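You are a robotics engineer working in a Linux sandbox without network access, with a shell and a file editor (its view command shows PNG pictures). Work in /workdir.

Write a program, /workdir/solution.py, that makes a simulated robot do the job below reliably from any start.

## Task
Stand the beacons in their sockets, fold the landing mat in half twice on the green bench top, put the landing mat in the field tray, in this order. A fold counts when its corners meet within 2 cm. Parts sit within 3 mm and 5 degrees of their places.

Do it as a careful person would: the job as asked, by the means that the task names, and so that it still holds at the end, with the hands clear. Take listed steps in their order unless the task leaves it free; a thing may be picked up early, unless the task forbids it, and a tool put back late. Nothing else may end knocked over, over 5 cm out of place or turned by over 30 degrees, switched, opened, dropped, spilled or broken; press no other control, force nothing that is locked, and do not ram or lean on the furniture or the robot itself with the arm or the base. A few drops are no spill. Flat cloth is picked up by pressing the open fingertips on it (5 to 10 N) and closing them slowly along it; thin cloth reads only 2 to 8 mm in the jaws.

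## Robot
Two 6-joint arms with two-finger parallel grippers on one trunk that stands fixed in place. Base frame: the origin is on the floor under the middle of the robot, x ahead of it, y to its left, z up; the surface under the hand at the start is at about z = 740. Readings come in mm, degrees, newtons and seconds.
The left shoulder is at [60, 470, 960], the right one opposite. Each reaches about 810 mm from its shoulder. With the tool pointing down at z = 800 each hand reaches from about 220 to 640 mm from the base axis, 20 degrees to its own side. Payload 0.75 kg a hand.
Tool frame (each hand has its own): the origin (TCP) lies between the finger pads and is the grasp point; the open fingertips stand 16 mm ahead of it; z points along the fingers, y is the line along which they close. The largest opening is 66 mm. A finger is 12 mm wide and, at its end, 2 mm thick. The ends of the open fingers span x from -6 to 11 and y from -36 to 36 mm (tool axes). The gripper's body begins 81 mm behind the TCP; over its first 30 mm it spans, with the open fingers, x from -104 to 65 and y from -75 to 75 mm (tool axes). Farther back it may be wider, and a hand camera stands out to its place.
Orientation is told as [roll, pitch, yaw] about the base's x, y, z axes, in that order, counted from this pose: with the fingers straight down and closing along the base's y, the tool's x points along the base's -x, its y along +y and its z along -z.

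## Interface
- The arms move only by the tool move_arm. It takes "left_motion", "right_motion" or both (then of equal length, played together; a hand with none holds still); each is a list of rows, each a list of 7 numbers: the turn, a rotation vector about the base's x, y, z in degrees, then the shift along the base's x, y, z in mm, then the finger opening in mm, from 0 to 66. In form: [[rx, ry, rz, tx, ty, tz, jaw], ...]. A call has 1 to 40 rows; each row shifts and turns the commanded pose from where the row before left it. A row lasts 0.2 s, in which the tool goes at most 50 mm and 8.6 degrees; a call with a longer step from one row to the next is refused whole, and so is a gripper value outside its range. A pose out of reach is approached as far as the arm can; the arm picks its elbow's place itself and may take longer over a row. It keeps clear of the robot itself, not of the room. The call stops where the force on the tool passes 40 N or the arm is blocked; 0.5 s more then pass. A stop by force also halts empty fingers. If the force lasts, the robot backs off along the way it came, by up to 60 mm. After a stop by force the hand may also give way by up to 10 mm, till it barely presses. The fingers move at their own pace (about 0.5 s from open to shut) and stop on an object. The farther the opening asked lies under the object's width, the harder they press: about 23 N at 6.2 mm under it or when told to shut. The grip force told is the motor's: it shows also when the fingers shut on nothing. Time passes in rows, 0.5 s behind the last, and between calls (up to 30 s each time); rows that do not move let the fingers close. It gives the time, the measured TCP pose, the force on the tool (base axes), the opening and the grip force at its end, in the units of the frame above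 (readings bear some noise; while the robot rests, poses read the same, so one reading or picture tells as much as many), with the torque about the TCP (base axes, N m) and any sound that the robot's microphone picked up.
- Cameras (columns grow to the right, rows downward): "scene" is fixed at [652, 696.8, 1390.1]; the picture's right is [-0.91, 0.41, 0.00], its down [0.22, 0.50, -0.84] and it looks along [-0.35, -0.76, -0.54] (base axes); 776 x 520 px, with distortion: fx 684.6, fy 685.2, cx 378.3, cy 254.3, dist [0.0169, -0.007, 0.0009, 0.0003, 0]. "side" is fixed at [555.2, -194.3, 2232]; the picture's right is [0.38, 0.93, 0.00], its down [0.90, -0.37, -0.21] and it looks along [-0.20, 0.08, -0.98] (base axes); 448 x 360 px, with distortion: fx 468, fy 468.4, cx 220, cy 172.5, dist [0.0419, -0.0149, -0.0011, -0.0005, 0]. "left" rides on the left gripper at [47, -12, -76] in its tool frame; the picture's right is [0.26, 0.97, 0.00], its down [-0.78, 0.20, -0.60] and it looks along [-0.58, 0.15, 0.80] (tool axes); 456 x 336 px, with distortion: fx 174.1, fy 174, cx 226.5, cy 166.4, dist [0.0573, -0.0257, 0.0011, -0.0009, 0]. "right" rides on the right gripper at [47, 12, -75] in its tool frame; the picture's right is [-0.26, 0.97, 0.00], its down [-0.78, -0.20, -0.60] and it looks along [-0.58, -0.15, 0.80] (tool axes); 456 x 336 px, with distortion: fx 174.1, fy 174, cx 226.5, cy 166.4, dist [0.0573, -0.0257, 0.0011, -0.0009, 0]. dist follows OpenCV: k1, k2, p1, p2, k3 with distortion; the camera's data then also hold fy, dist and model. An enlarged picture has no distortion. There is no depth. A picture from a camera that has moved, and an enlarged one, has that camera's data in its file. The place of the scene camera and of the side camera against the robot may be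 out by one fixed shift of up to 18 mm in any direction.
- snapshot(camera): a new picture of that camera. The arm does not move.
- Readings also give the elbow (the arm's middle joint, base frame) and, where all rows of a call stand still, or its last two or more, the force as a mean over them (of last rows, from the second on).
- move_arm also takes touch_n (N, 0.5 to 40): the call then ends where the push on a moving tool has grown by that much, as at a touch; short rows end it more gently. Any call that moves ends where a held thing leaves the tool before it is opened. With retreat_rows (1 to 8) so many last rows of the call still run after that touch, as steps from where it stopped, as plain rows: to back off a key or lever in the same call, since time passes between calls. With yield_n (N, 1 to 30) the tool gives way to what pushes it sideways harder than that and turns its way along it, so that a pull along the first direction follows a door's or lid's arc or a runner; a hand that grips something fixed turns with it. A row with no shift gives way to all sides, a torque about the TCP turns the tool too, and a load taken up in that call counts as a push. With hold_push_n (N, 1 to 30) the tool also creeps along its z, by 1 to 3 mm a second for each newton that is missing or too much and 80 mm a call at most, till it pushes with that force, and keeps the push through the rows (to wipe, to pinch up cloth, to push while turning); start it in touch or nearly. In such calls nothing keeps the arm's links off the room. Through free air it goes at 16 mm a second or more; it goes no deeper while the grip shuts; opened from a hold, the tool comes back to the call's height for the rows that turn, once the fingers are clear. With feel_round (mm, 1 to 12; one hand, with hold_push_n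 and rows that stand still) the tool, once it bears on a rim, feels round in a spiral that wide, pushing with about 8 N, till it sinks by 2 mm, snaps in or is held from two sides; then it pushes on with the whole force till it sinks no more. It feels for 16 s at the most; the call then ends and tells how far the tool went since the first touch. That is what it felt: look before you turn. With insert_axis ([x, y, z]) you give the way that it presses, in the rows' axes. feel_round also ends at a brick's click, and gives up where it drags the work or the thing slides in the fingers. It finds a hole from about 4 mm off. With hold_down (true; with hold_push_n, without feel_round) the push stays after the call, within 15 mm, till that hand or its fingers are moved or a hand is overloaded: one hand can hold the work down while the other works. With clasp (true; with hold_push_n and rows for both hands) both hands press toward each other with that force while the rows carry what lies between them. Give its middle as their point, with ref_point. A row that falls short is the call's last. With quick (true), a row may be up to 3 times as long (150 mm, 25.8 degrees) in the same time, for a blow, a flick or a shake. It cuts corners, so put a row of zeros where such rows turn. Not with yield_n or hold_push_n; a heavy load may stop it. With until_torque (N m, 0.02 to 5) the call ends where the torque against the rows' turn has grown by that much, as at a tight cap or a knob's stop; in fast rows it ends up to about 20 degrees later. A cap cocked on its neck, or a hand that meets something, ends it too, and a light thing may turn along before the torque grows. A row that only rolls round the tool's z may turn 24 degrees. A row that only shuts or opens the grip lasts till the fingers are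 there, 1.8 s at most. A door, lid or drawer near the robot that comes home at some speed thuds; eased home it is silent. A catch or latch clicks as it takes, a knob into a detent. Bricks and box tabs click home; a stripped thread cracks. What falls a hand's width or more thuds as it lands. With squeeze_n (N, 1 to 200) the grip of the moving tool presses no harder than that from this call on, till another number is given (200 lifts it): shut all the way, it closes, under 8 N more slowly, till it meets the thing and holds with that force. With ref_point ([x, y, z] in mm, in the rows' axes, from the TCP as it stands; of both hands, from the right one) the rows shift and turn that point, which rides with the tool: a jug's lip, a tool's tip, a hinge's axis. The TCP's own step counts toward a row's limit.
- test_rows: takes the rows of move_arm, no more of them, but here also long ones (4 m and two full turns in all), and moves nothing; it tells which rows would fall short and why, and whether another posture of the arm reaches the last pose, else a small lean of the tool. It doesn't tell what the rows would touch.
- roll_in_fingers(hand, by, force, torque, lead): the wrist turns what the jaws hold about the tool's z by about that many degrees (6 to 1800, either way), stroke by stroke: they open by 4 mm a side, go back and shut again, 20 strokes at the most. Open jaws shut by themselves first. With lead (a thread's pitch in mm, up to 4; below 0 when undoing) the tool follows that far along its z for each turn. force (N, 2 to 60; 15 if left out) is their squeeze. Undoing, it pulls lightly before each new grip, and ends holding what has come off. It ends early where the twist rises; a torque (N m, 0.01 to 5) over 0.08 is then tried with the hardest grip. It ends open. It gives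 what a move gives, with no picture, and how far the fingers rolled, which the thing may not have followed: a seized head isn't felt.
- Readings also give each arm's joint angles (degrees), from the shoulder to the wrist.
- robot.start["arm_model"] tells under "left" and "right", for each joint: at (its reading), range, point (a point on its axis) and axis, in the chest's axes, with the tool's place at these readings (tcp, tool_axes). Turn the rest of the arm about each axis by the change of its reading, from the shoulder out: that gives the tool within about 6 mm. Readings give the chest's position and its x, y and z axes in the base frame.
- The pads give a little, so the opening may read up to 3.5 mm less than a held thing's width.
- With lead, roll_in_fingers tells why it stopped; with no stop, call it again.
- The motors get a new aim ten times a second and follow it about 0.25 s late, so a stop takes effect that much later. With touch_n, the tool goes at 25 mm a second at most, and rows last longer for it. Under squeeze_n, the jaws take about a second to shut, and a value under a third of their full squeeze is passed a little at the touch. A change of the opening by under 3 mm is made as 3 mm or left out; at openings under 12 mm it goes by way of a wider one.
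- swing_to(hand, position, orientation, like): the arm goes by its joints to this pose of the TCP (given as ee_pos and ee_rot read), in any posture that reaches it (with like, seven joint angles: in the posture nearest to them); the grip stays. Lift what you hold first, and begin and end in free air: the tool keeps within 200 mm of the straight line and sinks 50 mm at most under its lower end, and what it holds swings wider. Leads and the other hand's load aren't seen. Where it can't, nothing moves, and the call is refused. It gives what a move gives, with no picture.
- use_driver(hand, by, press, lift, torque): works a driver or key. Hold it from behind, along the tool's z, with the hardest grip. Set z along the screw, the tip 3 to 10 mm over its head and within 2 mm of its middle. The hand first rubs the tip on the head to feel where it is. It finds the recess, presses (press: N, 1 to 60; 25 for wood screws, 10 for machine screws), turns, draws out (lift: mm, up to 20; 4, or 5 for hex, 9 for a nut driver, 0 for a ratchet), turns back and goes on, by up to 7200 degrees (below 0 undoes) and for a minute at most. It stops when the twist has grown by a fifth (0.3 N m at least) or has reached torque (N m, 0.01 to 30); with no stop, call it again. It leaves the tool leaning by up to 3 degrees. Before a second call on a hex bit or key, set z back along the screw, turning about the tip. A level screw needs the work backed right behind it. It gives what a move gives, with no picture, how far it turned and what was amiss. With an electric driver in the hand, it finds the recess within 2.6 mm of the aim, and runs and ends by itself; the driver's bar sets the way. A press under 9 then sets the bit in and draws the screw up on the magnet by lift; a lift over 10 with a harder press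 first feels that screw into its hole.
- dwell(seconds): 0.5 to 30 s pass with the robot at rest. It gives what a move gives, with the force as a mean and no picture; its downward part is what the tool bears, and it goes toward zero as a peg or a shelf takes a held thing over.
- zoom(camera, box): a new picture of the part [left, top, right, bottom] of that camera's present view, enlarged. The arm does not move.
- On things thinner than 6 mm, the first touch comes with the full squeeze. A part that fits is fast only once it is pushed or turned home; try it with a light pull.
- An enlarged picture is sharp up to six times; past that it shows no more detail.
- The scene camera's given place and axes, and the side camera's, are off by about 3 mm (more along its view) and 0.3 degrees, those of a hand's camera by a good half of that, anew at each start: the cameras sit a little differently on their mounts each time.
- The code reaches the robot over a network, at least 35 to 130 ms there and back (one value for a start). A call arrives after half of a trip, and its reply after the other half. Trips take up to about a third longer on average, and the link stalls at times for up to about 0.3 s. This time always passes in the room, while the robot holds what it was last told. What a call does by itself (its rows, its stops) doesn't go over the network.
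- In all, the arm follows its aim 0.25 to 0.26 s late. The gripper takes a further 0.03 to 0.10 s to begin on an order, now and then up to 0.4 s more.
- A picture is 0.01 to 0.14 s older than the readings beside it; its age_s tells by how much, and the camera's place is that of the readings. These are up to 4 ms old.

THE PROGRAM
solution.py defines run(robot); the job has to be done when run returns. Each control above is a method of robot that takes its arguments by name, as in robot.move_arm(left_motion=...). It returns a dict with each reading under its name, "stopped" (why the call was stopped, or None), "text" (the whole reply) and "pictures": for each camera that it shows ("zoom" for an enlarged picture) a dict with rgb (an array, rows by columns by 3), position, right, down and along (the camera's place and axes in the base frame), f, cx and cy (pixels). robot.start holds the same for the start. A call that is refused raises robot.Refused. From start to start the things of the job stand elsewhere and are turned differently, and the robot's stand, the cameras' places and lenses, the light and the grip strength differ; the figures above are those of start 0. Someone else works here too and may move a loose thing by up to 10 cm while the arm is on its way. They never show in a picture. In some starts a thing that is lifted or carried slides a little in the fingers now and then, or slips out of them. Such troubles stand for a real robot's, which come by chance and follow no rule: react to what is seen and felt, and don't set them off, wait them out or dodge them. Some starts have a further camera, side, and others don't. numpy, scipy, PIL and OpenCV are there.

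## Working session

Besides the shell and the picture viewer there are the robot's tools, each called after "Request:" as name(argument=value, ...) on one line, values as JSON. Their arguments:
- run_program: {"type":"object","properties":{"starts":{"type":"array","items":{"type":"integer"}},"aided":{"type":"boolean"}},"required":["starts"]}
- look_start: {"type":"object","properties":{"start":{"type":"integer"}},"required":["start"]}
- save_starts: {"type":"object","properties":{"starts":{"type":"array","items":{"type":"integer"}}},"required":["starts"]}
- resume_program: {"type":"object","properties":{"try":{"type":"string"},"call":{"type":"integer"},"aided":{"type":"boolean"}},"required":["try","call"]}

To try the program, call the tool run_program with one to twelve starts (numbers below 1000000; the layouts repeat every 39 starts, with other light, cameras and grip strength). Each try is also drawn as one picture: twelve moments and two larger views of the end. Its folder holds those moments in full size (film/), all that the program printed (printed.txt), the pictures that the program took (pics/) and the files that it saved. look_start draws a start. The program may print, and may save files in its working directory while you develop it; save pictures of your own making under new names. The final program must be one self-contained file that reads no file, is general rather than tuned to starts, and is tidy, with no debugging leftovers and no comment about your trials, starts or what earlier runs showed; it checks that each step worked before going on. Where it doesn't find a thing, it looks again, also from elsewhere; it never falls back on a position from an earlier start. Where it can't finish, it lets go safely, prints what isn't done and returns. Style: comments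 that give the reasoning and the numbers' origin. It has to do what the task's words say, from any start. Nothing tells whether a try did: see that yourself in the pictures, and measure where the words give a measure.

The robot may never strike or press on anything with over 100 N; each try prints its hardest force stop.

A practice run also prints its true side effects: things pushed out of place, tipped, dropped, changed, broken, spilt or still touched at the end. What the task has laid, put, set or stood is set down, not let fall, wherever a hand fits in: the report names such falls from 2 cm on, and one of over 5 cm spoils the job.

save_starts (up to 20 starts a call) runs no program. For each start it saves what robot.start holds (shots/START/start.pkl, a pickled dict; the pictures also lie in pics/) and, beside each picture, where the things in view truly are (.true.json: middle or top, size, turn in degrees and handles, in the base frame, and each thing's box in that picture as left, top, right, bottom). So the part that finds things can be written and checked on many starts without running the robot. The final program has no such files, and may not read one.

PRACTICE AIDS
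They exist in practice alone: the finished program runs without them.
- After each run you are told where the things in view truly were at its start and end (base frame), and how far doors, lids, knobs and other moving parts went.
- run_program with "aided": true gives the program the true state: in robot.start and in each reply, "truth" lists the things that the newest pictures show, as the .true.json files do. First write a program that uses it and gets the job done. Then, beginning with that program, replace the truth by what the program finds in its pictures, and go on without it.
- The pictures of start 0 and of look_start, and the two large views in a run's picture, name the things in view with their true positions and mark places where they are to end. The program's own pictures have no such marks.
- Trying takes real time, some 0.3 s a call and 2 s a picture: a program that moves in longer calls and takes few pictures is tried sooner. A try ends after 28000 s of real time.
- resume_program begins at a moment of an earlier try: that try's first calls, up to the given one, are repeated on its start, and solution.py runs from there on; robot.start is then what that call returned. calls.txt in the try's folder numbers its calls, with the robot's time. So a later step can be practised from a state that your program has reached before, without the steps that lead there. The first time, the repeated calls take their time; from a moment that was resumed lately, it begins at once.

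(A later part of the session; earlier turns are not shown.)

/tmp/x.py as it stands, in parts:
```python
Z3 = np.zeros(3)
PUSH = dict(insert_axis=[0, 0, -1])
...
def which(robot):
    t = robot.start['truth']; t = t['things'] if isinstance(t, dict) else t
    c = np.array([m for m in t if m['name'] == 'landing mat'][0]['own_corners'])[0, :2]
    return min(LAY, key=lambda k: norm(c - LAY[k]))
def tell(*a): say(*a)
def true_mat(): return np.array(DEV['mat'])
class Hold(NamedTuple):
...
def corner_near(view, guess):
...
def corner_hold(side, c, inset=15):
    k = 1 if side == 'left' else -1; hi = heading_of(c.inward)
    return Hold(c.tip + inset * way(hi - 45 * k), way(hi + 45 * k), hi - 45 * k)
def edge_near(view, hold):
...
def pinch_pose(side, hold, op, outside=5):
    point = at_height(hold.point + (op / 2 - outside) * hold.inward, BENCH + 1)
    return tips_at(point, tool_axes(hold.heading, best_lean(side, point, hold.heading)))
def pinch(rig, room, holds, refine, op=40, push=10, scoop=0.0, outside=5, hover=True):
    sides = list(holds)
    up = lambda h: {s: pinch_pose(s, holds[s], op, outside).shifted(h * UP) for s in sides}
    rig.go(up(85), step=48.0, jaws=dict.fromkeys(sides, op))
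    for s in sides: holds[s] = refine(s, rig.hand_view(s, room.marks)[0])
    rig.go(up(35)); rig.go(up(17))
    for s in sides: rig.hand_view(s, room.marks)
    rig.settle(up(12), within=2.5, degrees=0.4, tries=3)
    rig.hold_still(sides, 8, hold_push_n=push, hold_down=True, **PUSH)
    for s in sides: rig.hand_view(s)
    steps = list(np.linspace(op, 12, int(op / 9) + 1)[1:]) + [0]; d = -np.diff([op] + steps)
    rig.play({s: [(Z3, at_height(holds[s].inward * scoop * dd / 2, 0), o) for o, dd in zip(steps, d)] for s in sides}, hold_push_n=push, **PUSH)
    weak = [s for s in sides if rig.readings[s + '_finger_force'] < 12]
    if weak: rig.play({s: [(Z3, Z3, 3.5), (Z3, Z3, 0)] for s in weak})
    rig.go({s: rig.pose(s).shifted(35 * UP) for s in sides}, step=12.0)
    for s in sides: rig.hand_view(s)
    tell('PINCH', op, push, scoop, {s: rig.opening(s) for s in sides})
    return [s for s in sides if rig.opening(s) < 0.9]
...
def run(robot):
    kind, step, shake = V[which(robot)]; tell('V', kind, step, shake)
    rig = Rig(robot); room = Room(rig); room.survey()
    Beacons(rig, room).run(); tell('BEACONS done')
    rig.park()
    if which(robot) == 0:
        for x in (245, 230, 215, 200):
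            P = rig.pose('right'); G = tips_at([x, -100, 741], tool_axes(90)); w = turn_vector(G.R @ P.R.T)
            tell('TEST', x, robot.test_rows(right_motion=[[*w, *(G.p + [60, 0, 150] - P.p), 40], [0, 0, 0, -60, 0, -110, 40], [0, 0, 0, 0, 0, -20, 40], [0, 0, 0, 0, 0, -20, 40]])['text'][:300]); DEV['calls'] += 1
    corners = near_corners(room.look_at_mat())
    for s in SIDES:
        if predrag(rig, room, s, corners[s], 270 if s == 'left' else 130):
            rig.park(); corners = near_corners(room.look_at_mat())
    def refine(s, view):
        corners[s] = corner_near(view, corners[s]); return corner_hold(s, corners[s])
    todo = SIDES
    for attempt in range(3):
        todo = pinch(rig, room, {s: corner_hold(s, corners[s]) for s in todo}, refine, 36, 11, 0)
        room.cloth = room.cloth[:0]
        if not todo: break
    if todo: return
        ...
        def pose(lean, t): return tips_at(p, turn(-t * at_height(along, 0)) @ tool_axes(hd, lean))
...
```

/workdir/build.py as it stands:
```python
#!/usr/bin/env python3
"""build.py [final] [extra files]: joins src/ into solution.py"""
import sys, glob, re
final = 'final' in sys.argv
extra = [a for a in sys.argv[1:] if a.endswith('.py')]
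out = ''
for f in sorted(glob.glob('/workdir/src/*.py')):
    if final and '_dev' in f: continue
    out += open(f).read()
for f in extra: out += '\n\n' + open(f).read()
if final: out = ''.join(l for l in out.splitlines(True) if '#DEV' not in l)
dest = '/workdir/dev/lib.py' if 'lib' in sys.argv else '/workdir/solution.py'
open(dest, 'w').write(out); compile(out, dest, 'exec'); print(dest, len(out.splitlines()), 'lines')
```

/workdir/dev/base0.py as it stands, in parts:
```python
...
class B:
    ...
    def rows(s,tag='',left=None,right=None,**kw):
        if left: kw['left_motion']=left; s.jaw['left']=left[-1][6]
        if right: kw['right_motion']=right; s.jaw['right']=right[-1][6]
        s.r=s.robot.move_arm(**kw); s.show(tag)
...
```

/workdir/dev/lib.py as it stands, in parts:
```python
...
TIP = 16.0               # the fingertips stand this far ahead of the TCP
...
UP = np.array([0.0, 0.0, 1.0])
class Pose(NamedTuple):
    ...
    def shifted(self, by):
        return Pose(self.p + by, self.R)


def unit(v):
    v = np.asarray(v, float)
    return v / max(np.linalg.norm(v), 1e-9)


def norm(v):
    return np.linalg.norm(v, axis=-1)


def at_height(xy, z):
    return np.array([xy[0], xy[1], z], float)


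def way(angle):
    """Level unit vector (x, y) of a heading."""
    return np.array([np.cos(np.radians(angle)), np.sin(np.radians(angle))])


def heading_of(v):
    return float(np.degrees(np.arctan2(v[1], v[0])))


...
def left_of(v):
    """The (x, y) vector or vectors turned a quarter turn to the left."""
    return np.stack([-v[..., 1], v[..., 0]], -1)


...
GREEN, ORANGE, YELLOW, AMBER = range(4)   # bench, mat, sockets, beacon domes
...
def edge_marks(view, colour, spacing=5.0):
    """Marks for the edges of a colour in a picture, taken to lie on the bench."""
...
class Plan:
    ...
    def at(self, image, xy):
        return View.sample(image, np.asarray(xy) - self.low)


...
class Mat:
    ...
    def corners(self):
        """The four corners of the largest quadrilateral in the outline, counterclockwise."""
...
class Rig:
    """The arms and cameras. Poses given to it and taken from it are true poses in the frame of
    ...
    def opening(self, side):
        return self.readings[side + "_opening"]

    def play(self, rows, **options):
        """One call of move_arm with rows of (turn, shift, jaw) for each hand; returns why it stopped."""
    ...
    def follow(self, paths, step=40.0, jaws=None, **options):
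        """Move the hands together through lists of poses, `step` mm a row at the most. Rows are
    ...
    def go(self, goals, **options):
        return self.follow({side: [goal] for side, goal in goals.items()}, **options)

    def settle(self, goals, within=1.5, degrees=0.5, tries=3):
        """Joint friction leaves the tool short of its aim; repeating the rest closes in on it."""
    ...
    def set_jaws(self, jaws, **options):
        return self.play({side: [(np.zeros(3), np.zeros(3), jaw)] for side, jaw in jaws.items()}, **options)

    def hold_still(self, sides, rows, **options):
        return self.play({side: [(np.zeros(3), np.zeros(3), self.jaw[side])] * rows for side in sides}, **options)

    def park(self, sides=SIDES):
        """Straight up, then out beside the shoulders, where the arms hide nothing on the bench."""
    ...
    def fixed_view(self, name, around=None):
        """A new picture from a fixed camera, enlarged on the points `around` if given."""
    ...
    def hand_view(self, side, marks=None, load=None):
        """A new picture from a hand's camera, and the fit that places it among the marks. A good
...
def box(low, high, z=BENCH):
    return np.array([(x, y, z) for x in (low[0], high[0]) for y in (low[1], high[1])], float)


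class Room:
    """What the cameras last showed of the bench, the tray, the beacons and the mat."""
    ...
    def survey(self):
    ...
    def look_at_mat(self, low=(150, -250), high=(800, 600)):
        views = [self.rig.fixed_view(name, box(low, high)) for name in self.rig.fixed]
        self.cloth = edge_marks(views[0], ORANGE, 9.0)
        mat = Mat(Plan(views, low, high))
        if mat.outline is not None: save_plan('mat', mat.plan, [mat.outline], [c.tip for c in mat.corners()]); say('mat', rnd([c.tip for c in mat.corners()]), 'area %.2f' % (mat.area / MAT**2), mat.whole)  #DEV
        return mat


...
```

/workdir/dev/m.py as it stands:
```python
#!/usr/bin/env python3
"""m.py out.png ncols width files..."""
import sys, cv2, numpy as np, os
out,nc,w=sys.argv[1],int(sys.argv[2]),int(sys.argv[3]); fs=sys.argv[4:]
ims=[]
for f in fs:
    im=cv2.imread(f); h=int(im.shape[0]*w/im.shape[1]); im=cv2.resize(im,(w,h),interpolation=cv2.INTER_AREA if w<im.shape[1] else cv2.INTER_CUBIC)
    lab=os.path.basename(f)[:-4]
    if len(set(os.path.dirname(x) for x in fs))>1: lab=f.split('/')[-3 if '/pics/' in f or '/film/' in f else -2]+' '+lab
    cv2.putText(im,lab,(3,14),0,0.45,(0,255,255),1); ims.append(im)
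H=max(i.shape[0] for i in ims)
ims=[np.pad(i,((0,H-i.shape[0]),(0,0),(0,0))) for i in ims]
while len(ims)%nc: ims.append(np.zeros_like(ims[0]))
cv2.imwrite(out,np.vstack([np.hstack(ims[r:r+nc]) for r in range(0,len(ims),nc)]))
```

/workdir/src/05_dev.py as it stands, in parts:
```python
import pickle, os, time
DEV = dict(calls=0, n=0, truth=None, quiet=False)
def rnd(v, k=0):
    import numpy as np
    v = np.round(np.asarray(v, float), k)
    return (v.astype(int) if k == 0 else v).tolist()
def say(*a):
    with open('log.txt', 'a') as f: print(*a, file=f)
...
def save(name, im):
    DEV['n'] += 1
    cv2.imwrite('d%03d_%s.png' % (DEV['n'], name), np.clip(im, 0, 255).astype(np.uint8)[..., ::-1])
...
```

View /workdir/view/a.png

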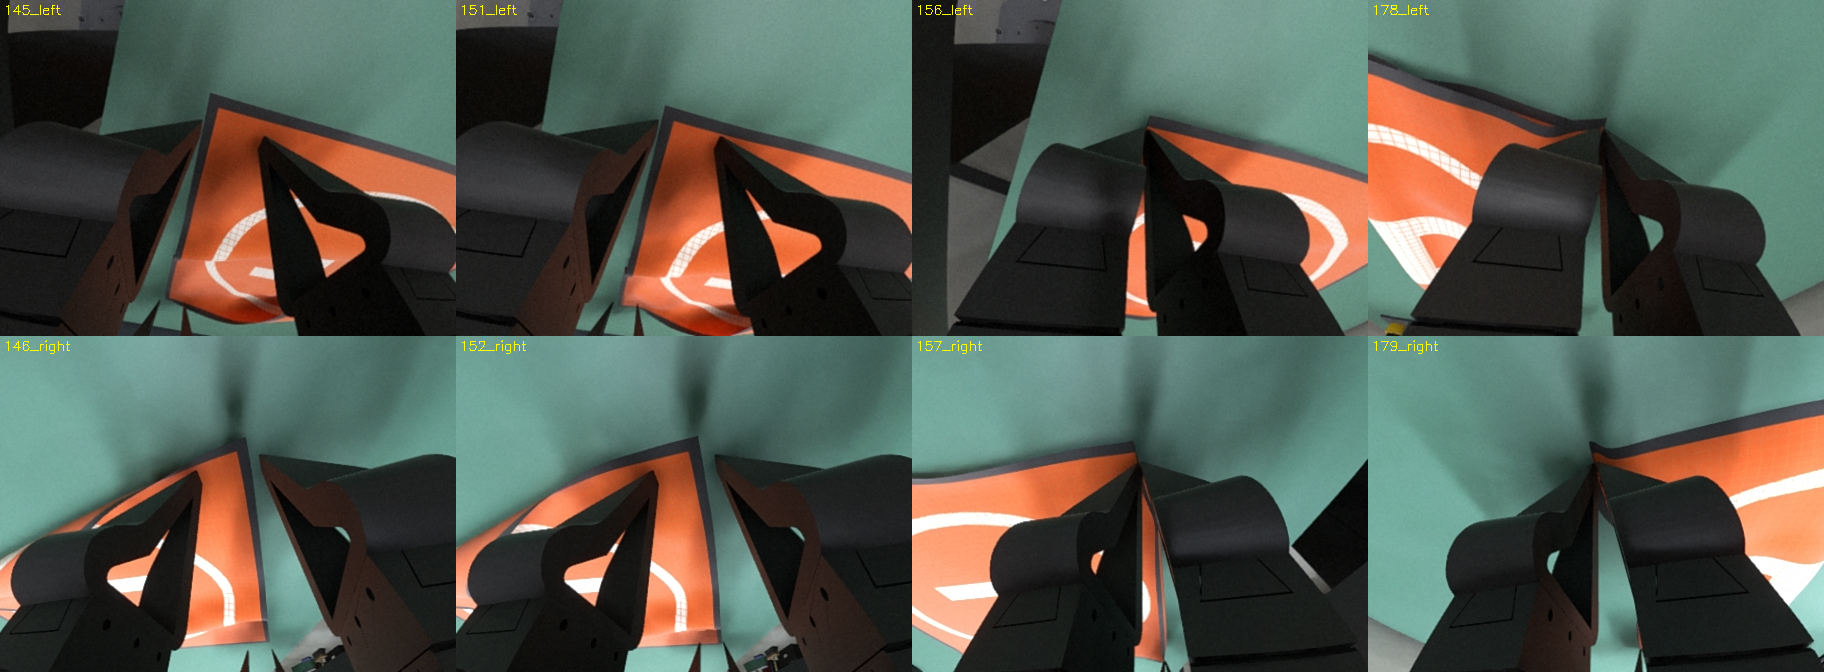

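```bash
cd /workdir/runs/015_start3/pics; python3 /workdir/dev/m.py /workdir/view/a.png 2 900 168_zoom.png 174_left.png 175_right.png 185_zoom.png; cat ../printed.txt | tail -5
```

```text
(no output)
```

View /workdir/view/a.png

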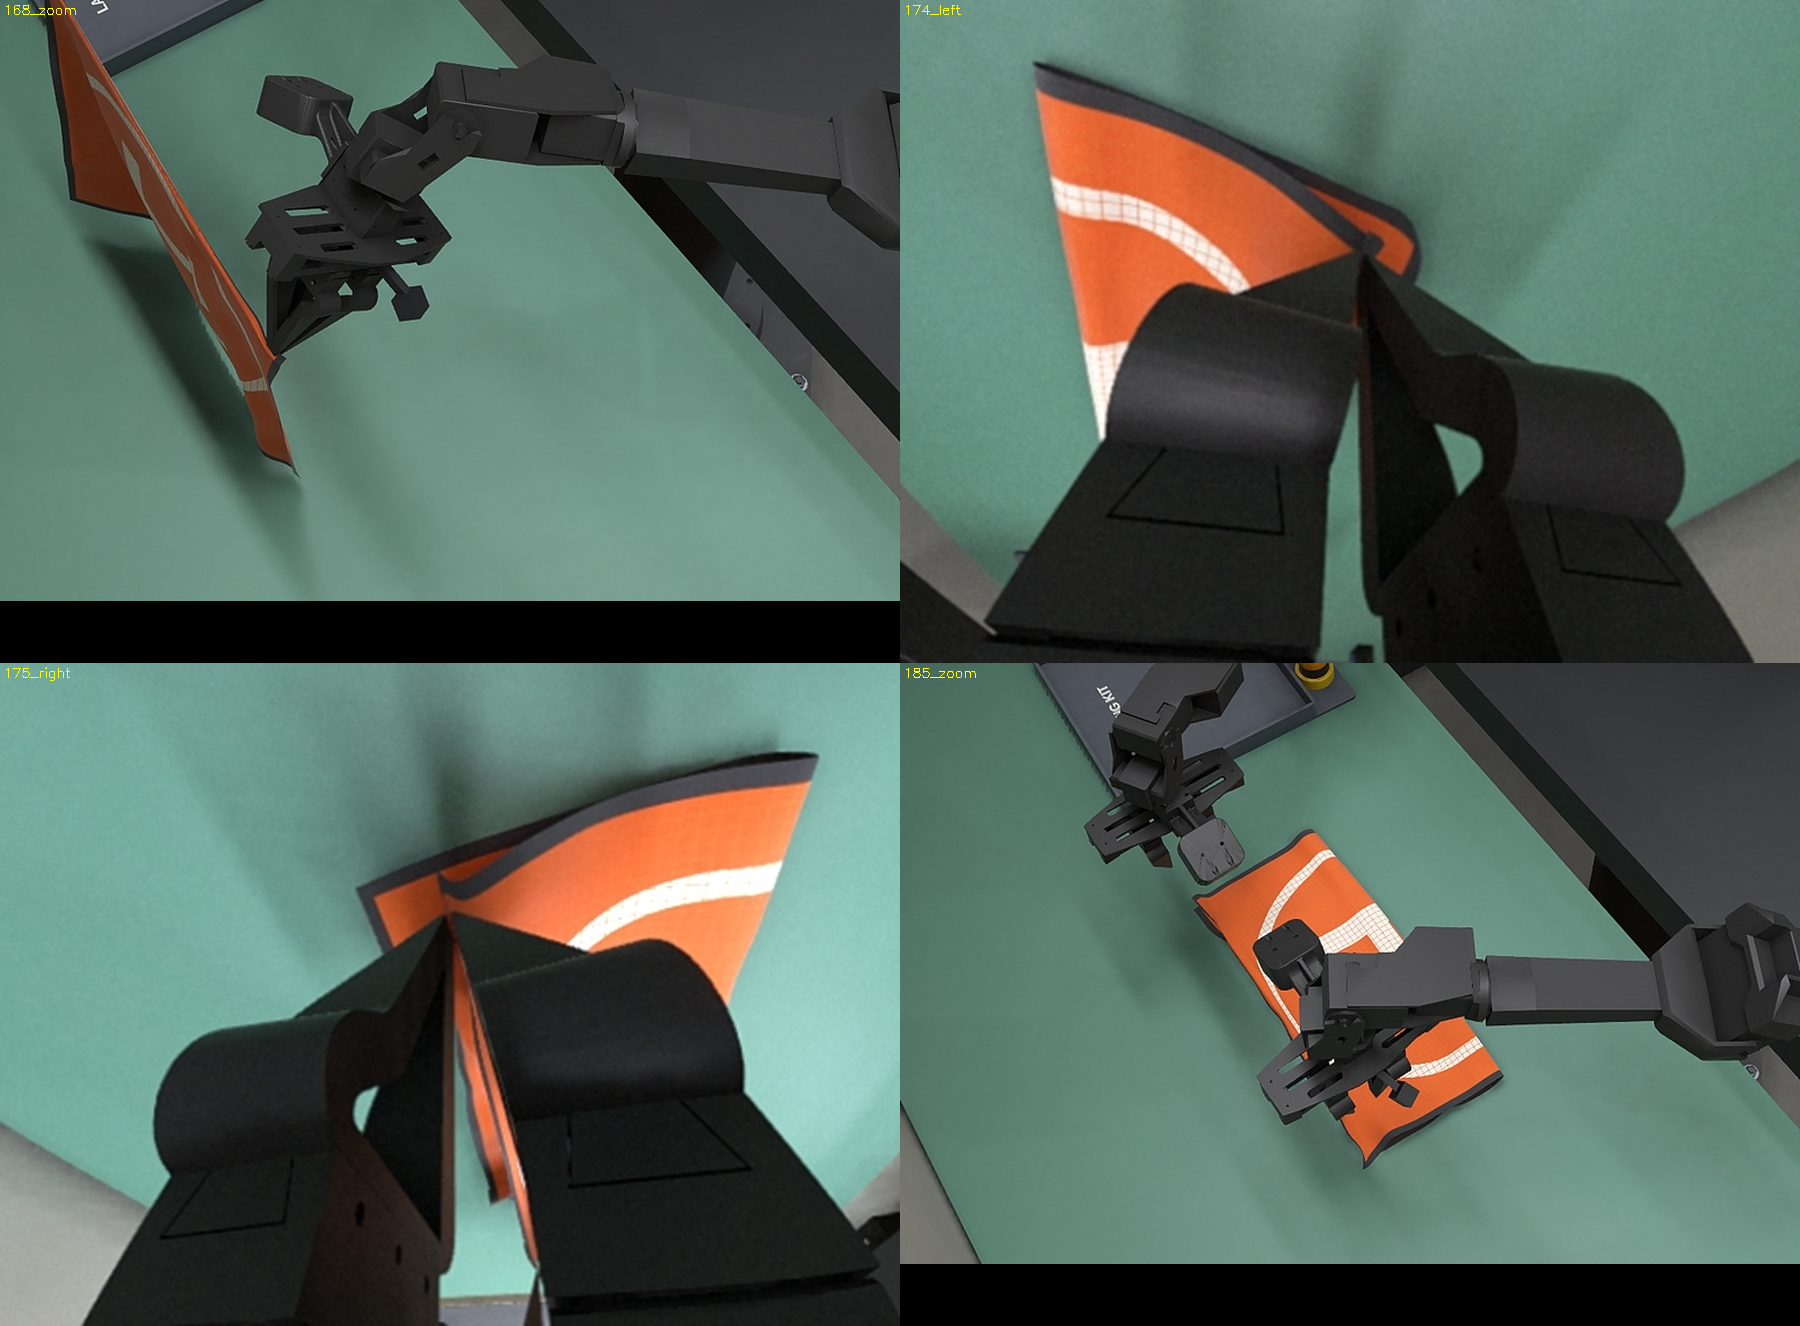

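```bash
cd /workdir && python3 - <<'E'
import re
s=open('src/05_dev.py').read()
s=s.replace("""    DEV['calls'] += 1
    say(' %d t=""","""    DEV['calls'] += 1
    n = len(next(iter(rows.values())))
    if r['clock'] - DEV.get('clock', 0) < 0.2 * n + 0.3 or 'short' in r['text'] or 'left the' in r['text']: say('  TEXT', n, 'rows:', ' / '.join(l for l in r['text'].splitlines() if not re.match(r'(left_|right_|chest|clock)', l))[:400])
    DEV['clock'] = r['clock']
    say(' %d t=""").replace("import pickle, os, time","import pickle, os, time, re")
open('src/05_dev.py','w').write(s)
E
cat > dev/e10.py <<'E'
COMBOS = [(op, out, push) for op in (16, 22, 28, 36) for out in (4, -5) for push in (7, 12)]
STARTS = [1, 5, 7, 10, 11, 14, 17, 19, 20, 24, 26, 35]
def close_up(rig, name, side='left'):
    p = rig.tips(side); v = rig.fixed_view('scene', np.array([p - 40, p + 40])); save(name, v.rgb)
def pinch1(rig, room, hold, refine, op, outside, push, tag):
    s = 'left'; up = lambda h: {s: pinch_pose(s, hold, op, outside).shifted(h * UP)}
    rig.go(up(70), step=48.0, jaws={s: op})
    hold = refine(rig.hand_view(s, room.marks)[0])
    rig.go(up(30)); rig.go(up(15))
    view = rig.hand_view(s, room.marks)[0]
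    rig.settle(up(10), within=1.5, degrees=0.4, tries=3)
    rig.hold_still([s], 8, hold_push_n=push, hold_down=True, **PUSH)
    save(tag + '_a', rig.hand_view(s)[0].rgb); at = rig.tips(s) - (up(0)[s].p + TIP * up(0)[s].R[:, 2]); lev = np.degrees(np.arcsin(rig.pose(s).R[2, 1] * np.sign(rig.pose(s).R[:2, 1] @ hold.inward)))
    steps = [o for o in np.arange(op - 6, 11, -6.0)] + [0]
    rig.play({s: [(Z3, Z3, o) for o in steps]}, hold_push_n=push, **PUSH)
    if rig.readings[s + '_finger_force'] < 12: rig.play({s: [(Z3, Z3, 3.5), (Z3, Z3, 0)]})
    base = rig.pose(s)
    rig.go({s: base.shifted(30 * UP)}, step=12.0)
    save(tag + '_b', rig.hand_view(s)[0].rgb); close_up(rig, tag + '_c')
    tell('P', tag, op, outside, push, 'got', rig.opening(s), 'in %.1f' % (at[:2] @ hold.inward), 'level %.1f' % lev)
    return hold, base
def run(robot):
    k = STARTS.index(which(robot)); s = 'left'
    rig = Rig(robot); room = Room(rig); room.survey(); mat = room.look_at_mat(); t = true_mat()[:, :2]
    cs = mat.corners(); c0 = min(cs, key=lambda c: norm(c.tip - t[0])); c3 = min(cs, key=lambda c: norm(c.tip - t[3]))
    e = unit(t[3] - t[0]); inw = -left_of(e)
    def rel(i, hold, tips): d = true_mat()[i] - tips; return rnd([-d[:2] @ hold.inward, -d[:2] @ way(hold.heading), d[2]])
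    for j, where in enumerate(('c0', 130, 230, 'c3')):
        op, outside, push = COMBOS[(k * 4 + j + k // 4 + 5 * (k % 2 if where == 'c3' else 0)) % 16] if False else COMBOS[(k + 4 * j + (12 * 0)) % 16]
        if where == 'c0':
            def refine(view): return corner_hold(s, corner_near(view, c0), 12)
            hold = corner_hold(s, c0, 12)
        elif where == 'c3':
            def mk(c): hi = heading_of(c.inward); return Hold(c.tip + 12 * way(hi + 45), way(hi - 45), hi + 45)
            def refine(view): return mk(corner_near(view, c3))
            hold = mk(c3)
        else:
            hold = Hold(t[0] + where * e, inw, heading_of(e)); first = hold
            def refine(view): return edge_near(view, first)
        tag = str(where)
        hold, base = pinch1(rig, room, hold, refine, op, outside, push, tag)
        i = {'c0': 0, 'c3': 3}.get(where); inward = at_height(hold.inward, 0); got = rig.opening(s) > 0.9
        if i is not None: held = rel(i, hold, rig.tips(s))
        if where == 'c3' and got:
            side = at_height(way(hold.heading), 0)
            rig.follow({s: [base.shifted(a * inward + 0.3 * a * side + h * UP) for a, h in ((30, 70), (100, 90), (170, 50), (200, 20))]}, step=25.0)
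            rig.settle({s: base.shifted(200 * inward + 60 * side + 7 * UP)}, within=2.5, degrees=2)
        elif got:
            rig.go({s: base.shifted(45 * UP - 15 * inward)}, step=20.0); rig.settle({s: base.shifted(5 * UP - 18 * inward)}, within=2.5, degrees=2)
        tips = rig.tips(s); close_up(rig, tag + '_d')
        if i is not None: before = rel(i, hold, tips)
        rig.set_jaws({s: 20}); rig.go({s: rig.pose(s).shifted(70 * UP)}, step=20.0)
        v = rig.fixed_view('scene', np.array([tips - 40, tips + 40])); save(tag + '_e', v.rgb)
        if i is not None: tell('R', tag, op, outside, push, got, 'held', held, 'before', before, 'after', rel(i, hold, tips))
        room.cloth = edge_marks(rig.fixed_view('side', box((150, -250), (800, 600))), ORANGE, 9.0)
    rig.park()
E
cat dev/c1.py dev/e10.py > /tmp/x.py; ./build.py /tmp/x.py
```

```text
/workdir/solution.py 1192 lines
```

Request:
run_program(starts=[1,5,7,10,11,14,17,19,20,24,26,35], aided=true)

```text
start 1: the program ran to its end; ended at 74 s after 80 calls; force stops 0; side effects: none; picture: runs/016_start1/film.png
truly, at the start (base frame, mm): landing beacon middle [468.0, -121.0, 769.0], turned 71.0 degrees; landing beacon middle [392.0, -150.0, 769.0], turned -169.0 degrees; landing beacon middle [476.0, -273.0, 769.0], turned -33.0 degrees; landing mat middle [494.0, 86.0, 746.0], its own corners [[301.0, 219.0, 740.0], [343.0, -115.0, 753.0], [621.0, 99.0, 741.0], [659.0, 259.0, 740.0]], 81% lying open; green bench top top [548.0, -120.0, 740.0], turned -90.0 degrees; field tray top [426.0, -445.0, 744.0], turned -90.0 degrees; field tray middle [399.0, -445.0, 754.0], turned -90.0 degrees
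truly, at the end (base frame, mm): landing beacon middle [468.0, -121.0, 769.0], turned 71.0 degrees; landing beacon middle [392.0, -150.0, 769.0], turned -169.0 degrees; landing beacon middle [476.0, -273.0, 769.0], turned -33.0 degrees; landing mat middle [497.0, 110.0, 744.0], its own corners [[312.0, 254.0, 740.0], [354.0, -98.0, 756.0], [631.0, 121.0, 741.0], [635.0, 290.0, 754.0]], 81% lying open; green bench top top [548.0, -120.0, 740.0], turned -90.0 degrees; field tray top [426.0, -445.0, 744.0], turned -90.0 degrees; two-way radio middle [763.0, 400.0, 832.0], turned -94.0 degrees; field tray middle [399.0, -445.0, 754.0], turned -90.0 degrees

start 5: the program ran to its end; ended at 77 s after 83 calls; force stops 0; side effects: none; picture: runs/016_start5/film.png
truly, at the start (base frame, mm): landing beacon middle [367.0, -181.0, 769.0], turned -42.0 degrees; landing beacon middle [456.0, -305.0, 769.0], turned -67.0 degrees; landing beacon middle [582.0, -232.0, 769.0], turned 104.0 degrees; landing mat middle [465.0, 95.0, 746.0], its own corners [[283.0, 242.0, 740.0], [300.0, -95.0, 753.0], [592.0, 98.0, 741.0], [642.0, 254.0, 740.0]], 82% lying open; green bench top top [548.0, -170.0, 740.0], turned -90.0 degrees; field tray top [426.0, -495.0, 744.0], turned -90.0 degrees; field tray middle [399.0, -495.0, 754.0], turned -90.0 degrees
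truly, at the end (base frame, mm): landing beacon middle [367.0, -181.0, 769.0], turned -42.0 degrees; landing beacon middle [456.0, -305.0, 769.0], turned -67.0 degrees; landing beacon middle [582.0, -232.0, 769.0], turned 104.0 degrees; landing mat middle [471.0, 122.0, 744.0], its own corners [[293.0, 274.0, 740.0], [319.0, -80.0, 756.0], [604.0, 128.0, 741.0], [628.0, 296.0, 743.0]], 82% lying open; green bench top top [548.0, -170.0, 740.0], turned -90.0 degrees; field tray top [426.0, -495.0, 744.0], turned -90.0 degrees; field tray middle [399.0, -495.0, 754.0], turned -90.0 degrees

start 7: the program ran to its end; ended at 91 s after 86 calls; force stops 0; side effects: none; picture: runs/016_start7/film.png
truly, at the start (base frame, mm): landing beacon middle [272.0, -239.0, 769.0], turned 27.0 degrees; landing beacon middle [366.0, -99.0, 769.0], turned -70.0 degrees; landing beacon middle [423.0, -178.0, 769.0], turned 81.0 degrees; landing mat middle [480.0, 147.0, 746.0], its own corners [[300.0, 297.0, 740.0], [312.0, -40.0, 753.0], [608.0, 149.0, 741.0], [660.0, 304.0, 740.0]], 81% lying open; green bench top top [548.0, -120.0, 740.0], turned -90.0 degrees; field tray top [426.0, -445.0, 744.0], turned -90.0 degrees; field tray middle [399.0, -445.0, 754.0], turned -90.0 degrees
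truly, at the end (base frame, mm): landing beacon middle [272.0, -239.0, 769.0], turned 27.0 degrees; landing beacon middle [366.0, -99.0, 769.0], turned -70.0 degrees; landing beacon middle [423.0, -178.0, 769.0], turned 81.0 degrees; landing mat middle [460.0, 162.0, 748.0], its own corners [[317.0, 333.0, 740.0], [319.0, -21.0, 745.0], [550.0, 144.0, 752.0], [423.0, 247.0, 758.0]], 64% lying open; green bench top top [548.0, -120.0, 740.0], turned -90.0 degrees; field tray top [426.0, -445.0, 744.0], turned -90.0 degrees; field tray middle [399.0, -445.0, 754.0], turned -90.0 degrees

start 10: the program ran to its end; ended at 65 s after 80 calls; force stops 0; side effects: none; picture: runs/016_start10/film.png
truly, at the start (base frame, mm): landing beacon middle [255.0, -115.0, 769.0], turned 94.0 degrees; landing beacon middle [442.0, -183.0, 769.0], turned -176.0 degrees; landing beacon middle [318.0, -227.0, 769.0], turned -79.0 degrees; landing mat middle [477.0, 141.0, 746.0], its own corners [[345.0, 335.0, 740.0], [264.0, 8.0, 752.0], [601.0, 107.0, 741.0], [693.0, 244.0, 740.0]], 82% lying open; green bench top top [548.0, -120.0, 740.0], turned -90.0 degrees; field tray top [426.0, -445.0, 744.0], turned -90.0 degrees; field tray middle [399.0, -445.0, 754.0], turned -90.0 degrees
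truly, at the end (base frame, mm): landing beacon middle [255.0, -115.0, 769.0], turned 94.0 degrees; landing beacon middle [442.0, -183.0, 769.0], turned -176.0 degrees; landing beacon middle [318.0, -227.0, 769.0], turned -79.0 degrees; landing mat middle [487.0, 164.0, 744.0], its own corners [[375.0, 366.0, 740.0], [275.0, 27.0, 752.0], [612.0, 125.0, 741.0], [692.0, 287.0, 746.0]], 82% lying open; green bench top top [548.0, -120.0, 740.0], turned -90.0 degrees; field tray top [426.0, -445.0, 744.0], turned -90.0 degrees; two-way radio middle [763.0, 400.0, 832.0], turned -94.0 degrees; field tray middle [399.0, -445.0, 754.0], turned -90.0 degrees

start 11: the program ran to its end; ended at 71 s after 88 calls; force stops 0; side effects: none; picture: runs/016_start11/film.png
truly, at the start (base frame, mm): landing beacon middle [335.0, -239.0, 769.0], turned 69.0 degrees; landing beacon middle [434.0, -226.0, 769.0], turned 67.0 degrees; landing beacon middle [502.0, -154.0, 769.0], turned 67.0 degrees; landing mat middle [448.0, 129.0, 746.0], its own corners [[281.0, 293.0, 740.0], [266.0, -44.0, 751.0], [574.0, 120.0, 741.0], [640.0, 271.0, 740.0]], 82% lying open; green bench top top [548.0, -120.0, 740.0], turned -90.0 degrees; field tray top [426.0, -445.0, 744.0], turned -90.0 degrees; field tray middle [399.0, -445.0, 754.0], turned -90.0 degrees
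truly, at the end (base frame, mm): landing beacon middle [335.0, -239.0, 769.0], turned 69.0 degrees; landing beacon middle [434.0, -226.0, 769.0], turned 67.0 degrees; landing beacon middle [502.0, -154.0, 769.0], turned 67.0 degrees; landing mat middle [444.0, 174.0, 745.0], its own corners [[277.0, 324.0, 746.0], [293.0, -28.0, 752.0], [576.0, 180.0, 741.0], [583.0, 355.0, 740.0]], 81% lying open; green bench top top [548.0, -120.0, 740.0], turned -90.0 degrees; field tray top [426.0, -445.0, 744.0], turned -90.0 degrees; field tray middle [399.0, -445.0, 754.0], turned -90.0 degrees

start 14: the program ran to its end; ended at 75 s after 84 calls; force stops 0; side effects: none; picture: runs/016_start14/film.png
truly, at the start (base frame, mm): landing beacon middle [407.0, -307.0, 769.0], turned -122.0 degrees; landing beacon middle [339.0, -234.0, 769.0], turned -28.0 degrees; landing beacon middle [316.0, -157.0, 769.0], turned 126.0 degrees; landing mat middle [469.0, 65.0, 746.0], its own corners [[307.0, 235.0, 740.0], [281.0, -102.0, 751.0], [596.0, 51.0, 741.0], [665.0, 204.0, 740.0]], 82% lying open; green bench top top [548.0, -170.0, 740.0], turned -90.0 degrees; field tray top [426.0, -495.0, 744.0], turned -90.0 degrees; field tray middle [399.0, -495.0, 754.0], turned -90.0 degrees
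truly, at the end (base frame, mm): landing beacon middle [407.0, -307.0, 769.0], turned -122.0 degrees; landing beacon middle [339.0, -234.0, 769.0], turned -28.0 degrees; landing beacon middle [316.0, -157.0, 769.0], turned 126.0 degrees; landing mat middle [477.0, 97.0, 745.0], its own corners [[335.0, 270.0, 741.0], [298.0, -80.0, 755.0], [611.0, 82.0, 741.0], [652.0, 248.0, 759.0]], 81% lying open; green bench top top [548.0, -170.0, 740.0], turned -90.0 degrees; field tray top [426.0, -495.0, 744.0], turned -90.0 degrees; field tray middle [399.0, -495.0, 754.0], turned -90.0 degrees

start 17: the program ran to its end; ended at 76 s after 83 calls; force stops 0; side effects: none; picture: runs/016_start17/film.png
truly, at the start (base frame, mm): landing beacon middle [424.0, -99.0, 769.0], turned 54.0 degrees; landing beacon middle [465.0, -223.0, 769.0], turned 15.0 degrees; landing beacon middle [271.0, -117.0, 769.0], turned -71.0 degrees; landing mat middle [494.0, 101.0, 746.0], its own corners [[324.0, 262.0, 740.0], [314.0, -74.0, 753.0], [621.0, 95.0, 741.0], [683.0, 245.0, 740.0]], 81% lying open; green bench top top [548.0, -120.0, 740.0], turned -90.0 degrees; field tray top [426.0, -445.0, 744.0], turned -90.0 degrees; field tray middle [399.0, -445.0, 754.0], turned -90.0 degrees
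truly, at the end (base frame, mm): landing beacon middle [424.0, -99.0, 769.0], turned 54.0 degrees; landing beacon middle [465.0, -223.0, 769.0], turned 15.0 degrees; landing beacon middle [271.0, -117.0, 769.0], turned -71.0 degrees; landing mat middle [486.0, 122.0, 745.0], its own corners [[331.0, 283.0, 740.0], [324.0, -69.0, 755.0], [618.0, 124.0, 750.0], [631.0, 291.0, 747.0]], 77% lying open; green bench top top [548.0, -120.0, 740.0], turned -90.0 degrees; field tray top [426.0, -445.0, 744.0], turned -90.0 degrees; two-way radio middle [763.0, 400.0, 832.0], turned -94.0 degrees; field tray middle [399.0, -445.0, 754.0], turned -90.0 degrees

start 19: the program ran to its end; ended at 85 s after 86 calls; force stops 0; side effects: none; picture: runs/016_start19/film.png
truly, at the start (base frame, mm): landing beacon middle [316.0, -177.0, 769.0], turned -125.0 degrees; landing beacon middle [485.0, -252.0, 769.0], turned 173.0 degrees; landing beacon middle [488.0, -166.0, 769.0], turned -165.0 degrees; landing mat middle [478.0, 93.0, 746.0], its own corners [[282.0, 221.0, 740.0], [333.0, -113.0, 753.0], [604.0, 109.0, 741.0], [638.0, 269.0, 740.0]], 81% lying open; green bench top top [548.0, -120.0, 740.0], turned -90.0 degrees; field tray top [426.0, -445.0, 744.0], turned -90.0 degrees; field tray middle [399.0, -445.0, 754.0], turned -90.0 degrees
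truly, at the end (base frame, mm): landing beacon middle [316.0, -177.0, 769.0], turned -125.0 degrees; landing beacon middle [485.0, -252.0, 769.0], turned 173.0 degrees; landing beacon middle [488.0, -166.0, 769.0], turned -165.0 degrees; landing mat middle [470.0, 122.0, 745.0], its own corners [[296.0, 252.0, 752.0], [344.0, -95.0, 754.0], [599.0, 148.0, 741.0], [579.0, 319.0, 742.0]], 78% lying open; green bench top top [548.0, -120.0, 740.0], turned -90.0 degrees; field tray top [426.0, -445.0, 744.0], turned -90.0 degrees; field tray middle [399.0, -445.0, 754.0], turned -90.0 degrees

start 20: the program ran to its end; ended at 71 s after 84 calls; force stops 0; side effects: none; picture: runs/016_start20/film.png
truly, at the start (base frame, mm): landing beacon middle [581.0, -246.0, 769.0], turned 111.0 degrees; landing beacon middle [480.0, -294.0, 769.0], turned 92.0 degrees; landing beacon middle [421.0, -218.0, 769.0], turned 106.0 degrees; landing mat middle [477.0, 102.0, 746.0], its own corners [[311.0, 267.0, 740.0], [294.0, -69.0, 752.0], [604.0, 93.0, 741.0], [670.0, 243.0, 740.0]], 82% lying open; green bench top top [548.0, -170.0, 740.0], turned -90.0 degrees; field tray top [426.0, -495.0, 744.0], turned -90.0 degrees; field tray middle [399.0, -495.0, 754.0], turned -90.0 degrees
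truly, at the end (base frame, mm): landing beacon middle [581.0, -246.0, 769.0], turned 111.0 degrees; landing beacon middle [480.0, -294.0, 769.0], turned 92.0 degrees; landing beacon middle [421.0, -218.0, 769.0], turned 106.0 degrees; landing mat middle [468.0, 120.0, 745.0], its own corners [[317.0, 285.0, 745.0], [299.0, -67.0, 755.0], [600.0, 117.0, 741.0], [636.0, 286.0, 752.0]], 80% lying open; green bench top top [548.0, -170.0, 740.0], turned -90.0 degrees; field tray top [426.0, -495.0, 744.0], turned -90.0 degrees; field tray middle [399.0, -495.0, 754.0], turned -90.0 degrees

start 24: the program ran to its end; ended at 82 s after 87 calls; force stops 0; side effects: none; picture: runs/016_start24/film.png
truly, at the start (base frame, mm): landing beacon middle [364.0, -251.0, 769.0], turned 166.0 degrees; landing beacon middle [421.0, -139.0, 769.0], turned 14.0 degrees; landing beacon middle [504.0, -220.0, 769.0], turned 31.0 degrees; landing mat middle [472.0, 88.0, 746.0], its own corners [[341.0, 282.0, 740.0], [258.0, -44.0, 752.0], [594.0, 55.0, 741.0], [688.0, 189.0, 740.0]], 81% lying open; green bench top top [548.0, -120.0, 740.0], turned -90.0 degrees; field tray top [426.0, -445.0, 744.0], turned -90.0 degrees; field tray middle [399.0, -445.0, 754.0], turned -90.0 degrees
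truly, at the end (base frame, mm): landing beacon middle [364.0, -251.0, 769.0], turned 166.0 degrees; landing beacon middle [421.0, -139.0, 769.0], turned 14.0 degrees; landing beacon middle [504.0, -220.0, 769.0], turned 31.0 degrees; landing mat middle [470.0, 123.0, 745.0], its own corners [[366.0, 314.0, 749.0], [264.0, -22.0, 753.0], [598.0, 88.0, 741.0], [664.0, 258.0, 740.0]], 80% lying open; green bench top top [548.0, -120.0, 740.0], turned -90.0 degrees; field tray top [426.0, -445.0, 744.0], turned -90.0 degrees; two-way radio middle [763.0, 400.0, 832.0], turned -94.0 degrees; field tray middle [399.0, -445.0, 754.0], turned -90.0 degrees

start 26: the program ran to its end; ended at 79 s after 86 calls; force stops 0; side effects: none; picture: runs/016_start26/film.png
truly, at the start (base frame, mm): landing beacon middle [483.0, -104.0, 769.0], turned 145.0 degrees; landing beacon middle [377.0, -205.0, 769.0], turned -46.0 degrees; landing beacon middle [603.0, -201.0, 769.0], turned -132.0 degrees; landing mat middle [473.0, 113.0, 746.0], its own corners [[334.0, 302.0, 740.0], [265.0, -28.0, 753.0], [598.0, 84.0, 741.0], [685.0, 223.0, 740.0]], 82% lying open; green bench top top [548.0, -120.0, 740.0], turned -90.0 degrees; field tray top [426.0, -445.0, 744.0], turned -90.0 degrees; field tray middle [399.0, -445.0, 754.0], turned -90.0 degrees
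truly, at the end (base frame, mm): landing beacon middle [483.0, -104.0, 769.0], turned 145.0 degrees; landing beacon middle [377.0, -205.0, 769.0], turned -46.0 degrees; landing beacon middle [603.0, -201.0, 769.0], turned -132.0 degrees; landing mat middle [472.0, 149.0, 745.0], its own corners [[367.0, 341.0, 740.0], [265.0, 5.0, 749.0], [597.0, 114.0, 741.0], [672.0, 275.0, 740.0]], 80% lying open; green bench top top [548.0, -120.0, 740.0], turned -90.0 degrees; field tray top [426.0, -445.0, 744.0], turned -90.0 degrees; two-way radio middle [763.0, 400.0, 832.0], turned -94.0 degrees; field tray middle [399.0, -445.0, 754.0], turned -90.0 degrees

start 35: the program ran to its end; ended at 78 s after 79 calls; force stops 0; side effects: none; picture: runs/016_start35/film.png
truly, at the start (base frame, mm): landing beacon middle [477.0, -139.0, 769.0], turned -94.0 degrees; landing beacon middle [385.0, -165.0, 769.0], turned -13.0 degrees; landing beacon middle [539.0, -211.0, 769.0], turned -110.0 degrees; landing mat middle [426.0, 104.0, 746.0], its own corners [[261.0, 271.0, 740.0], [242.0, -67.0, 753.0], [554.0, 95.0, 741.0], [620.0, 244.0, 740.0]], 81% lying open; green bench top top [548.0, -120.0, 740.0], turned -90.0 degrees; field tray top [426.0, -445.0, 744.0], turned -90.0 degrees; field tray middle [399.0, -445.0, 754.0], turned -90.0 degrees
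truly, at the end (base frame, mm): landing beacon middle [477.0, -139.0, 769.0], turned -94.0 degrees; landing beacon middle [385.0, -165.0, 769.0], turned -13.0 degrees; landing beacon middle [539.0, -211.0, 769.0], turned -110.0 degrees; landing mat middle [432.0, 124.0, 744.0], its own corners [[298.0, 299.0, 747.0], [247.0, -49.0, 754.0], [562.0, 109.0, 741.0], [616.0, 276.0, 749.0]], 80% lying open; green bench top top [548.0, -120.0, 740.0], turned -90.0 degrees; field tray top [426.0, -445.0, 744.0], turned -90.0 degrees; field tray middle [399.0, -445.0, 754.0], turned -90.0 degrees
```

```bash
cd /workdir; grep -h "^P " runs/016_*/log.txt | sort -k3,3n -k4,4n -k5,5n; grep -H "^R " runs/016_*/log.txt | sed 's/runs.016_//; s/.log.txt//' | sort -k2,2 -k3,3n -k4,4n; grep -h TEXT runs/016_*/log.txt | cut -c1-250 | head
```

```text
P 230 16 -5 7 got 0.0 in 1.7 level 0.2
P c0 16 -5 7 got 0.0 in 0.7 level 0.3
P c3 16 -5 7 got 0.0 in -2.2 level -0.4
P 230 16 -5 12 got 0.0 in 0.9 level 0.4
P c0 16 -5 12 got 0.0 in 2.1 level 0.9
P c3 16 -5 12 got 0.0 in -6.8 level -2.2
P 230 16 4 7 got 0.0 in 2.2 level 0.3
P c0 16 4 7 got 0.0 in 1.7 level 0.6
P c3 16 4 7 got 0.0 in -6.7 level -2.3
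P 230 16 4 12 got 0.0 in 0.9 level 0.5
P c0 16 4 12 got 0.0 in 1.2 level 0.2
P c3 16 4 12 got 0.0 in -7.1 level -1.6
P 130 22 -5 7 got 0.0 in 0.3 level 0.3
P c0 22 -5 7 got 0.0 in 1.0 level 0.2
P c3 22 -5 7 got 0.0 in 12.5 level 0.5
P 130 22 -5 12 got 0.0 in 1.2 level 0.2
P c0 22 -5 12 got 0.0 in 0.4 level 0.2
P c3 22 -5 12 got 0.0 in -10.9 level -3.0
P 130 22 4 7 got 0.0 in 0.5 level 0.4
P c0 22 4 7 got 1.1 in -0.2 level 0.2
P c3 22 4 7 got 0.0 in -3.7 level -1.4
P 130 22 4 12 got 0.0 in 1.9 level 0.5
P c0 22 4 12 got 0.0 in 3.3 level 0.9
P c3 22 4 12 got 0.0 in 41.8 level -3.4
P 130 28 -5 7 got 0.0 in 2.2 level 0.6
P 230 28 -5 7 got 0.0 in 0.2 level 0.0
P c0 28 -5 7 got 0.0 in 5.0 level 1.1
P 130 28 -5 12 got 0.0 in 4.1 level 0.6
P 230 28 -5 12 got 0.0 in 0.4 level 0.2
P c0 28 -5 12 got 0.0 in 2.4 level 0.6
P 130 28 4 7 got 0.0 in 1.4 level 0.4
P 230 28 4 7 got 0.0 in -0.1 level 0.3
P c0 28 4 7 got 0.0 in 0.1 level 0.0
P 130 28 4 12 got 0.0 in 1.3 level 0.6
P 230 28 4 12 got 0.0 in 1.0 level 0.2
P c0 28 4 12 got 0.0 in 1.6 level 0.6
P 130 36 -5 7 got 1.6 in 0.6 level -0.1
P 230 36 -5 7 got 0.0 in 1.4 level 0.5
P c3 36 -5 7 got 1.0 in -6.3 level -1.3
P 130 36 -5 12 got 0.0 in 3.1 level 0.5
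P 230 36 -5 12 got 0.0 in 2.2 level 0.2
P c3 36 -5 12 got 0.0 in 39.4 level -2.2
P 130 36 4 7 got 0.0 in 0.2 level 0.2
P 230 36 4 7 got 1.7 in 1.0 level 0.1
P c3 36 4 7 got 0.0 in -2.7 level -1.1
P 130 36 4 12 got 1.6 in 2.1 level 0.5
P 230 36 4 12 got 1.6 in 0.5 level 0.2
P c3 36 4 12 got 0.0 in -3.8 level -1.4
start10:R c0 16 -5 12 False held [0, 16, -19] before [0, 16, -19] after [0, 16, -19]
start7:R c0 16 -5 7 False held [3, 7, -21] before [3, 7, -21] after [3, 7, -21]
start1:R c0 16 4 7 False held [-4, 15, -14] before [-4, 15, -14] after [-4, 15, -14]
start5:R c0 16 4 12 False held [1, 16, -17] before [1, 16, -17] after [1, 16, -17]
start17:R c0 22 -5 7 False held [0, 3, -17] before [0, 3, -17] after [0, 3, -17]
start19:R c0 22 -5 12 False held [1, 0, -17] before [1, 0, -17] after [1, 0, -17]
start11:R c0 22 4 7 True held [1, 9, -2] before [0, 7, -6] after [-1, 8, -1]
start14:R c0 22 4 12 False held [-6, 12, -13] before [-6, 12, -13] after [-6, 12, -13]
start26:R c0 28 -5 7 False held [4, 6, -19] before [4, 6, -19] after [4, 6, -19]
start35:R c0 28 -5 12 False held [14, 12, -19] before [14, 12, -19] after [14, 12, -19]
start20:R c0 28 4 7 False held [2, 14, -20] before [2, 14, -20] after [2, 14, -20]
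start24:R c0 28 4 12 False held [-7, 12, -5] before [-7, 12, -5] after [-7, 12, -5]
start17:R c3 16 -5 7 False held [39, 41, 15] before [39, 41, 15] after [45, 48, 4]
start19:R c3 16 -5 12 False held [12, 50, -1] before [11, 50, -1] after [15, 47, -2]
start11:R c3 16 4 7 False held [-7, 109, -6] before [-7, 109, -6] after [-7, 109, -6]
start14:R c3 16 4 12 False held [19, 45, 6] before [19, 45, 6] after [16, 40, 12]
start26:R c3 22 -5 7 False held [38, 15, -12] before [38, 15, -12] after [38, 15, -12]
start35:R c3 22 -5 12 False held [16, 49, 3] before [16, 49, 3] after [22, 49, 4]
start20:R c3 22 4 7 False held [25, 78, 3] before [25, 78, 3] after [22, 79, 7]
start24:R c3 22 4 12 False held [-12, 84, -33] before [-12, 84, -33] after [-12, 84, -33]
start10:R c3 36 -5 12 False held [34, 72, -22] before [34, 72, -22] after [34, 72, -22]
start7:R c3 36 -5 7 True held [9, 22, 11] before [-11, 20, 12] after [-12, 21, 12]
start1:R c3 36 4 7 False held [29, 33, 2] before [29, 33, 2] after [28, 34, 3]
start5:R c3 36 4 12 False held [36, 69, 0] before [36, 69, 0] after [39, 72, -4]
  TEXT 2 rows: left joints allow a turn about the tool's z of: [120.0, -230.0] / stopped in row 2 (left hand): the held thing left the tool; the commanded pose is now the measured one
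  TEXT 16 rows: left hand out of reach, approached as far as the arm can: row 2 (row 2: the arm is stretched; short by 11.0 mm and 0.0 degrees) / left joints allow a turn about the tool's z of: [120.0, -220.0]
  TEXT 13 rows: left hand out of reach, approached as far as the arm can: row 6 (row 6: joint 2 at its end (1 is at the shoulder); short by 10.0 mm and 7.0 degrees) / left joints allow a turn about the tool's z of: [140.0, -200.0]
  TEXT 11 rows: left hand out of reach, approached as far as the arm can: row 1 (row 1: joint 2 at its end (1 is at the shoulder); short by 4.0 mm and 4.0 degrees) / left joints allow a turn about the tool's z of: [130.0, -210.0]
  TEXT 10 rows: left hand out of reach, approached as far as the arm can: row 1 (row 1: joint 2 at its end (1 is at the shoulder); short by 6.0 mm and 5.0 degrees) / left joints allow a turn about the tool's z of: [130.0, -210.0]
  TEXT 10 rows: left hand out of reach, approached as far as the arm can: row 1 (row 1: joint 2 at its end (1 is at the shoulder); short by 4.0 mm and 3.0 degrees) / left joints allow a turn about the tool's z of: [130.0, -210.0]
  TEXT 9 rows: left hand out of reach, approached as far as the arm can: row 1 (row 1: joint 2 at its end (1 is at the shoulder); short by 5.0 mm and 3.0 degrees) / left joints allow a turn about the tool's z of: [120.0, -220.0]
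  TEXT 9 rows: left hand out of reach, approached as far as the arm can: row 2 (row 2: joint 2 at its end (1 is at the shoulder); short by 10.0 mm and 7.0 degrees) / left joints allow a turn about the tool's z of: [120.0, -220.0]
  TEXT 5 rows: left hand out of reach, approached as far as the arm can: row 3 (row 3: joint 2 at its end (1 is at the shoulder); short by 0.0 mm and 0.0 degrees) / left joints allow a turn about the tool's z of: [120.0, 0.0]
  TEXT 4 rows: left hand out of reach, approached as far as the arm can: row 3 (row 3: joint 2 at its end (1 is at the shoulder); short by 4.0 mm and 0.0 degrees) / left joints allow a turn about the tool's z of: [120.0, -220.0]
```

```bash
cd /workdir/runs && python3 ../dev/m.py ../view/a.png 4 460 016_start11/*c0_[acde].png 016_start7/*c3_[acde].png 016_start1/*230_[a].png 016_start1/*c0_[bce].png $(for s in 016_start*; do grep -q "P 230 36 4 12" $s/log.txt && ls $s/*_230_[acde].png; done)
```

```text
(no output)
```

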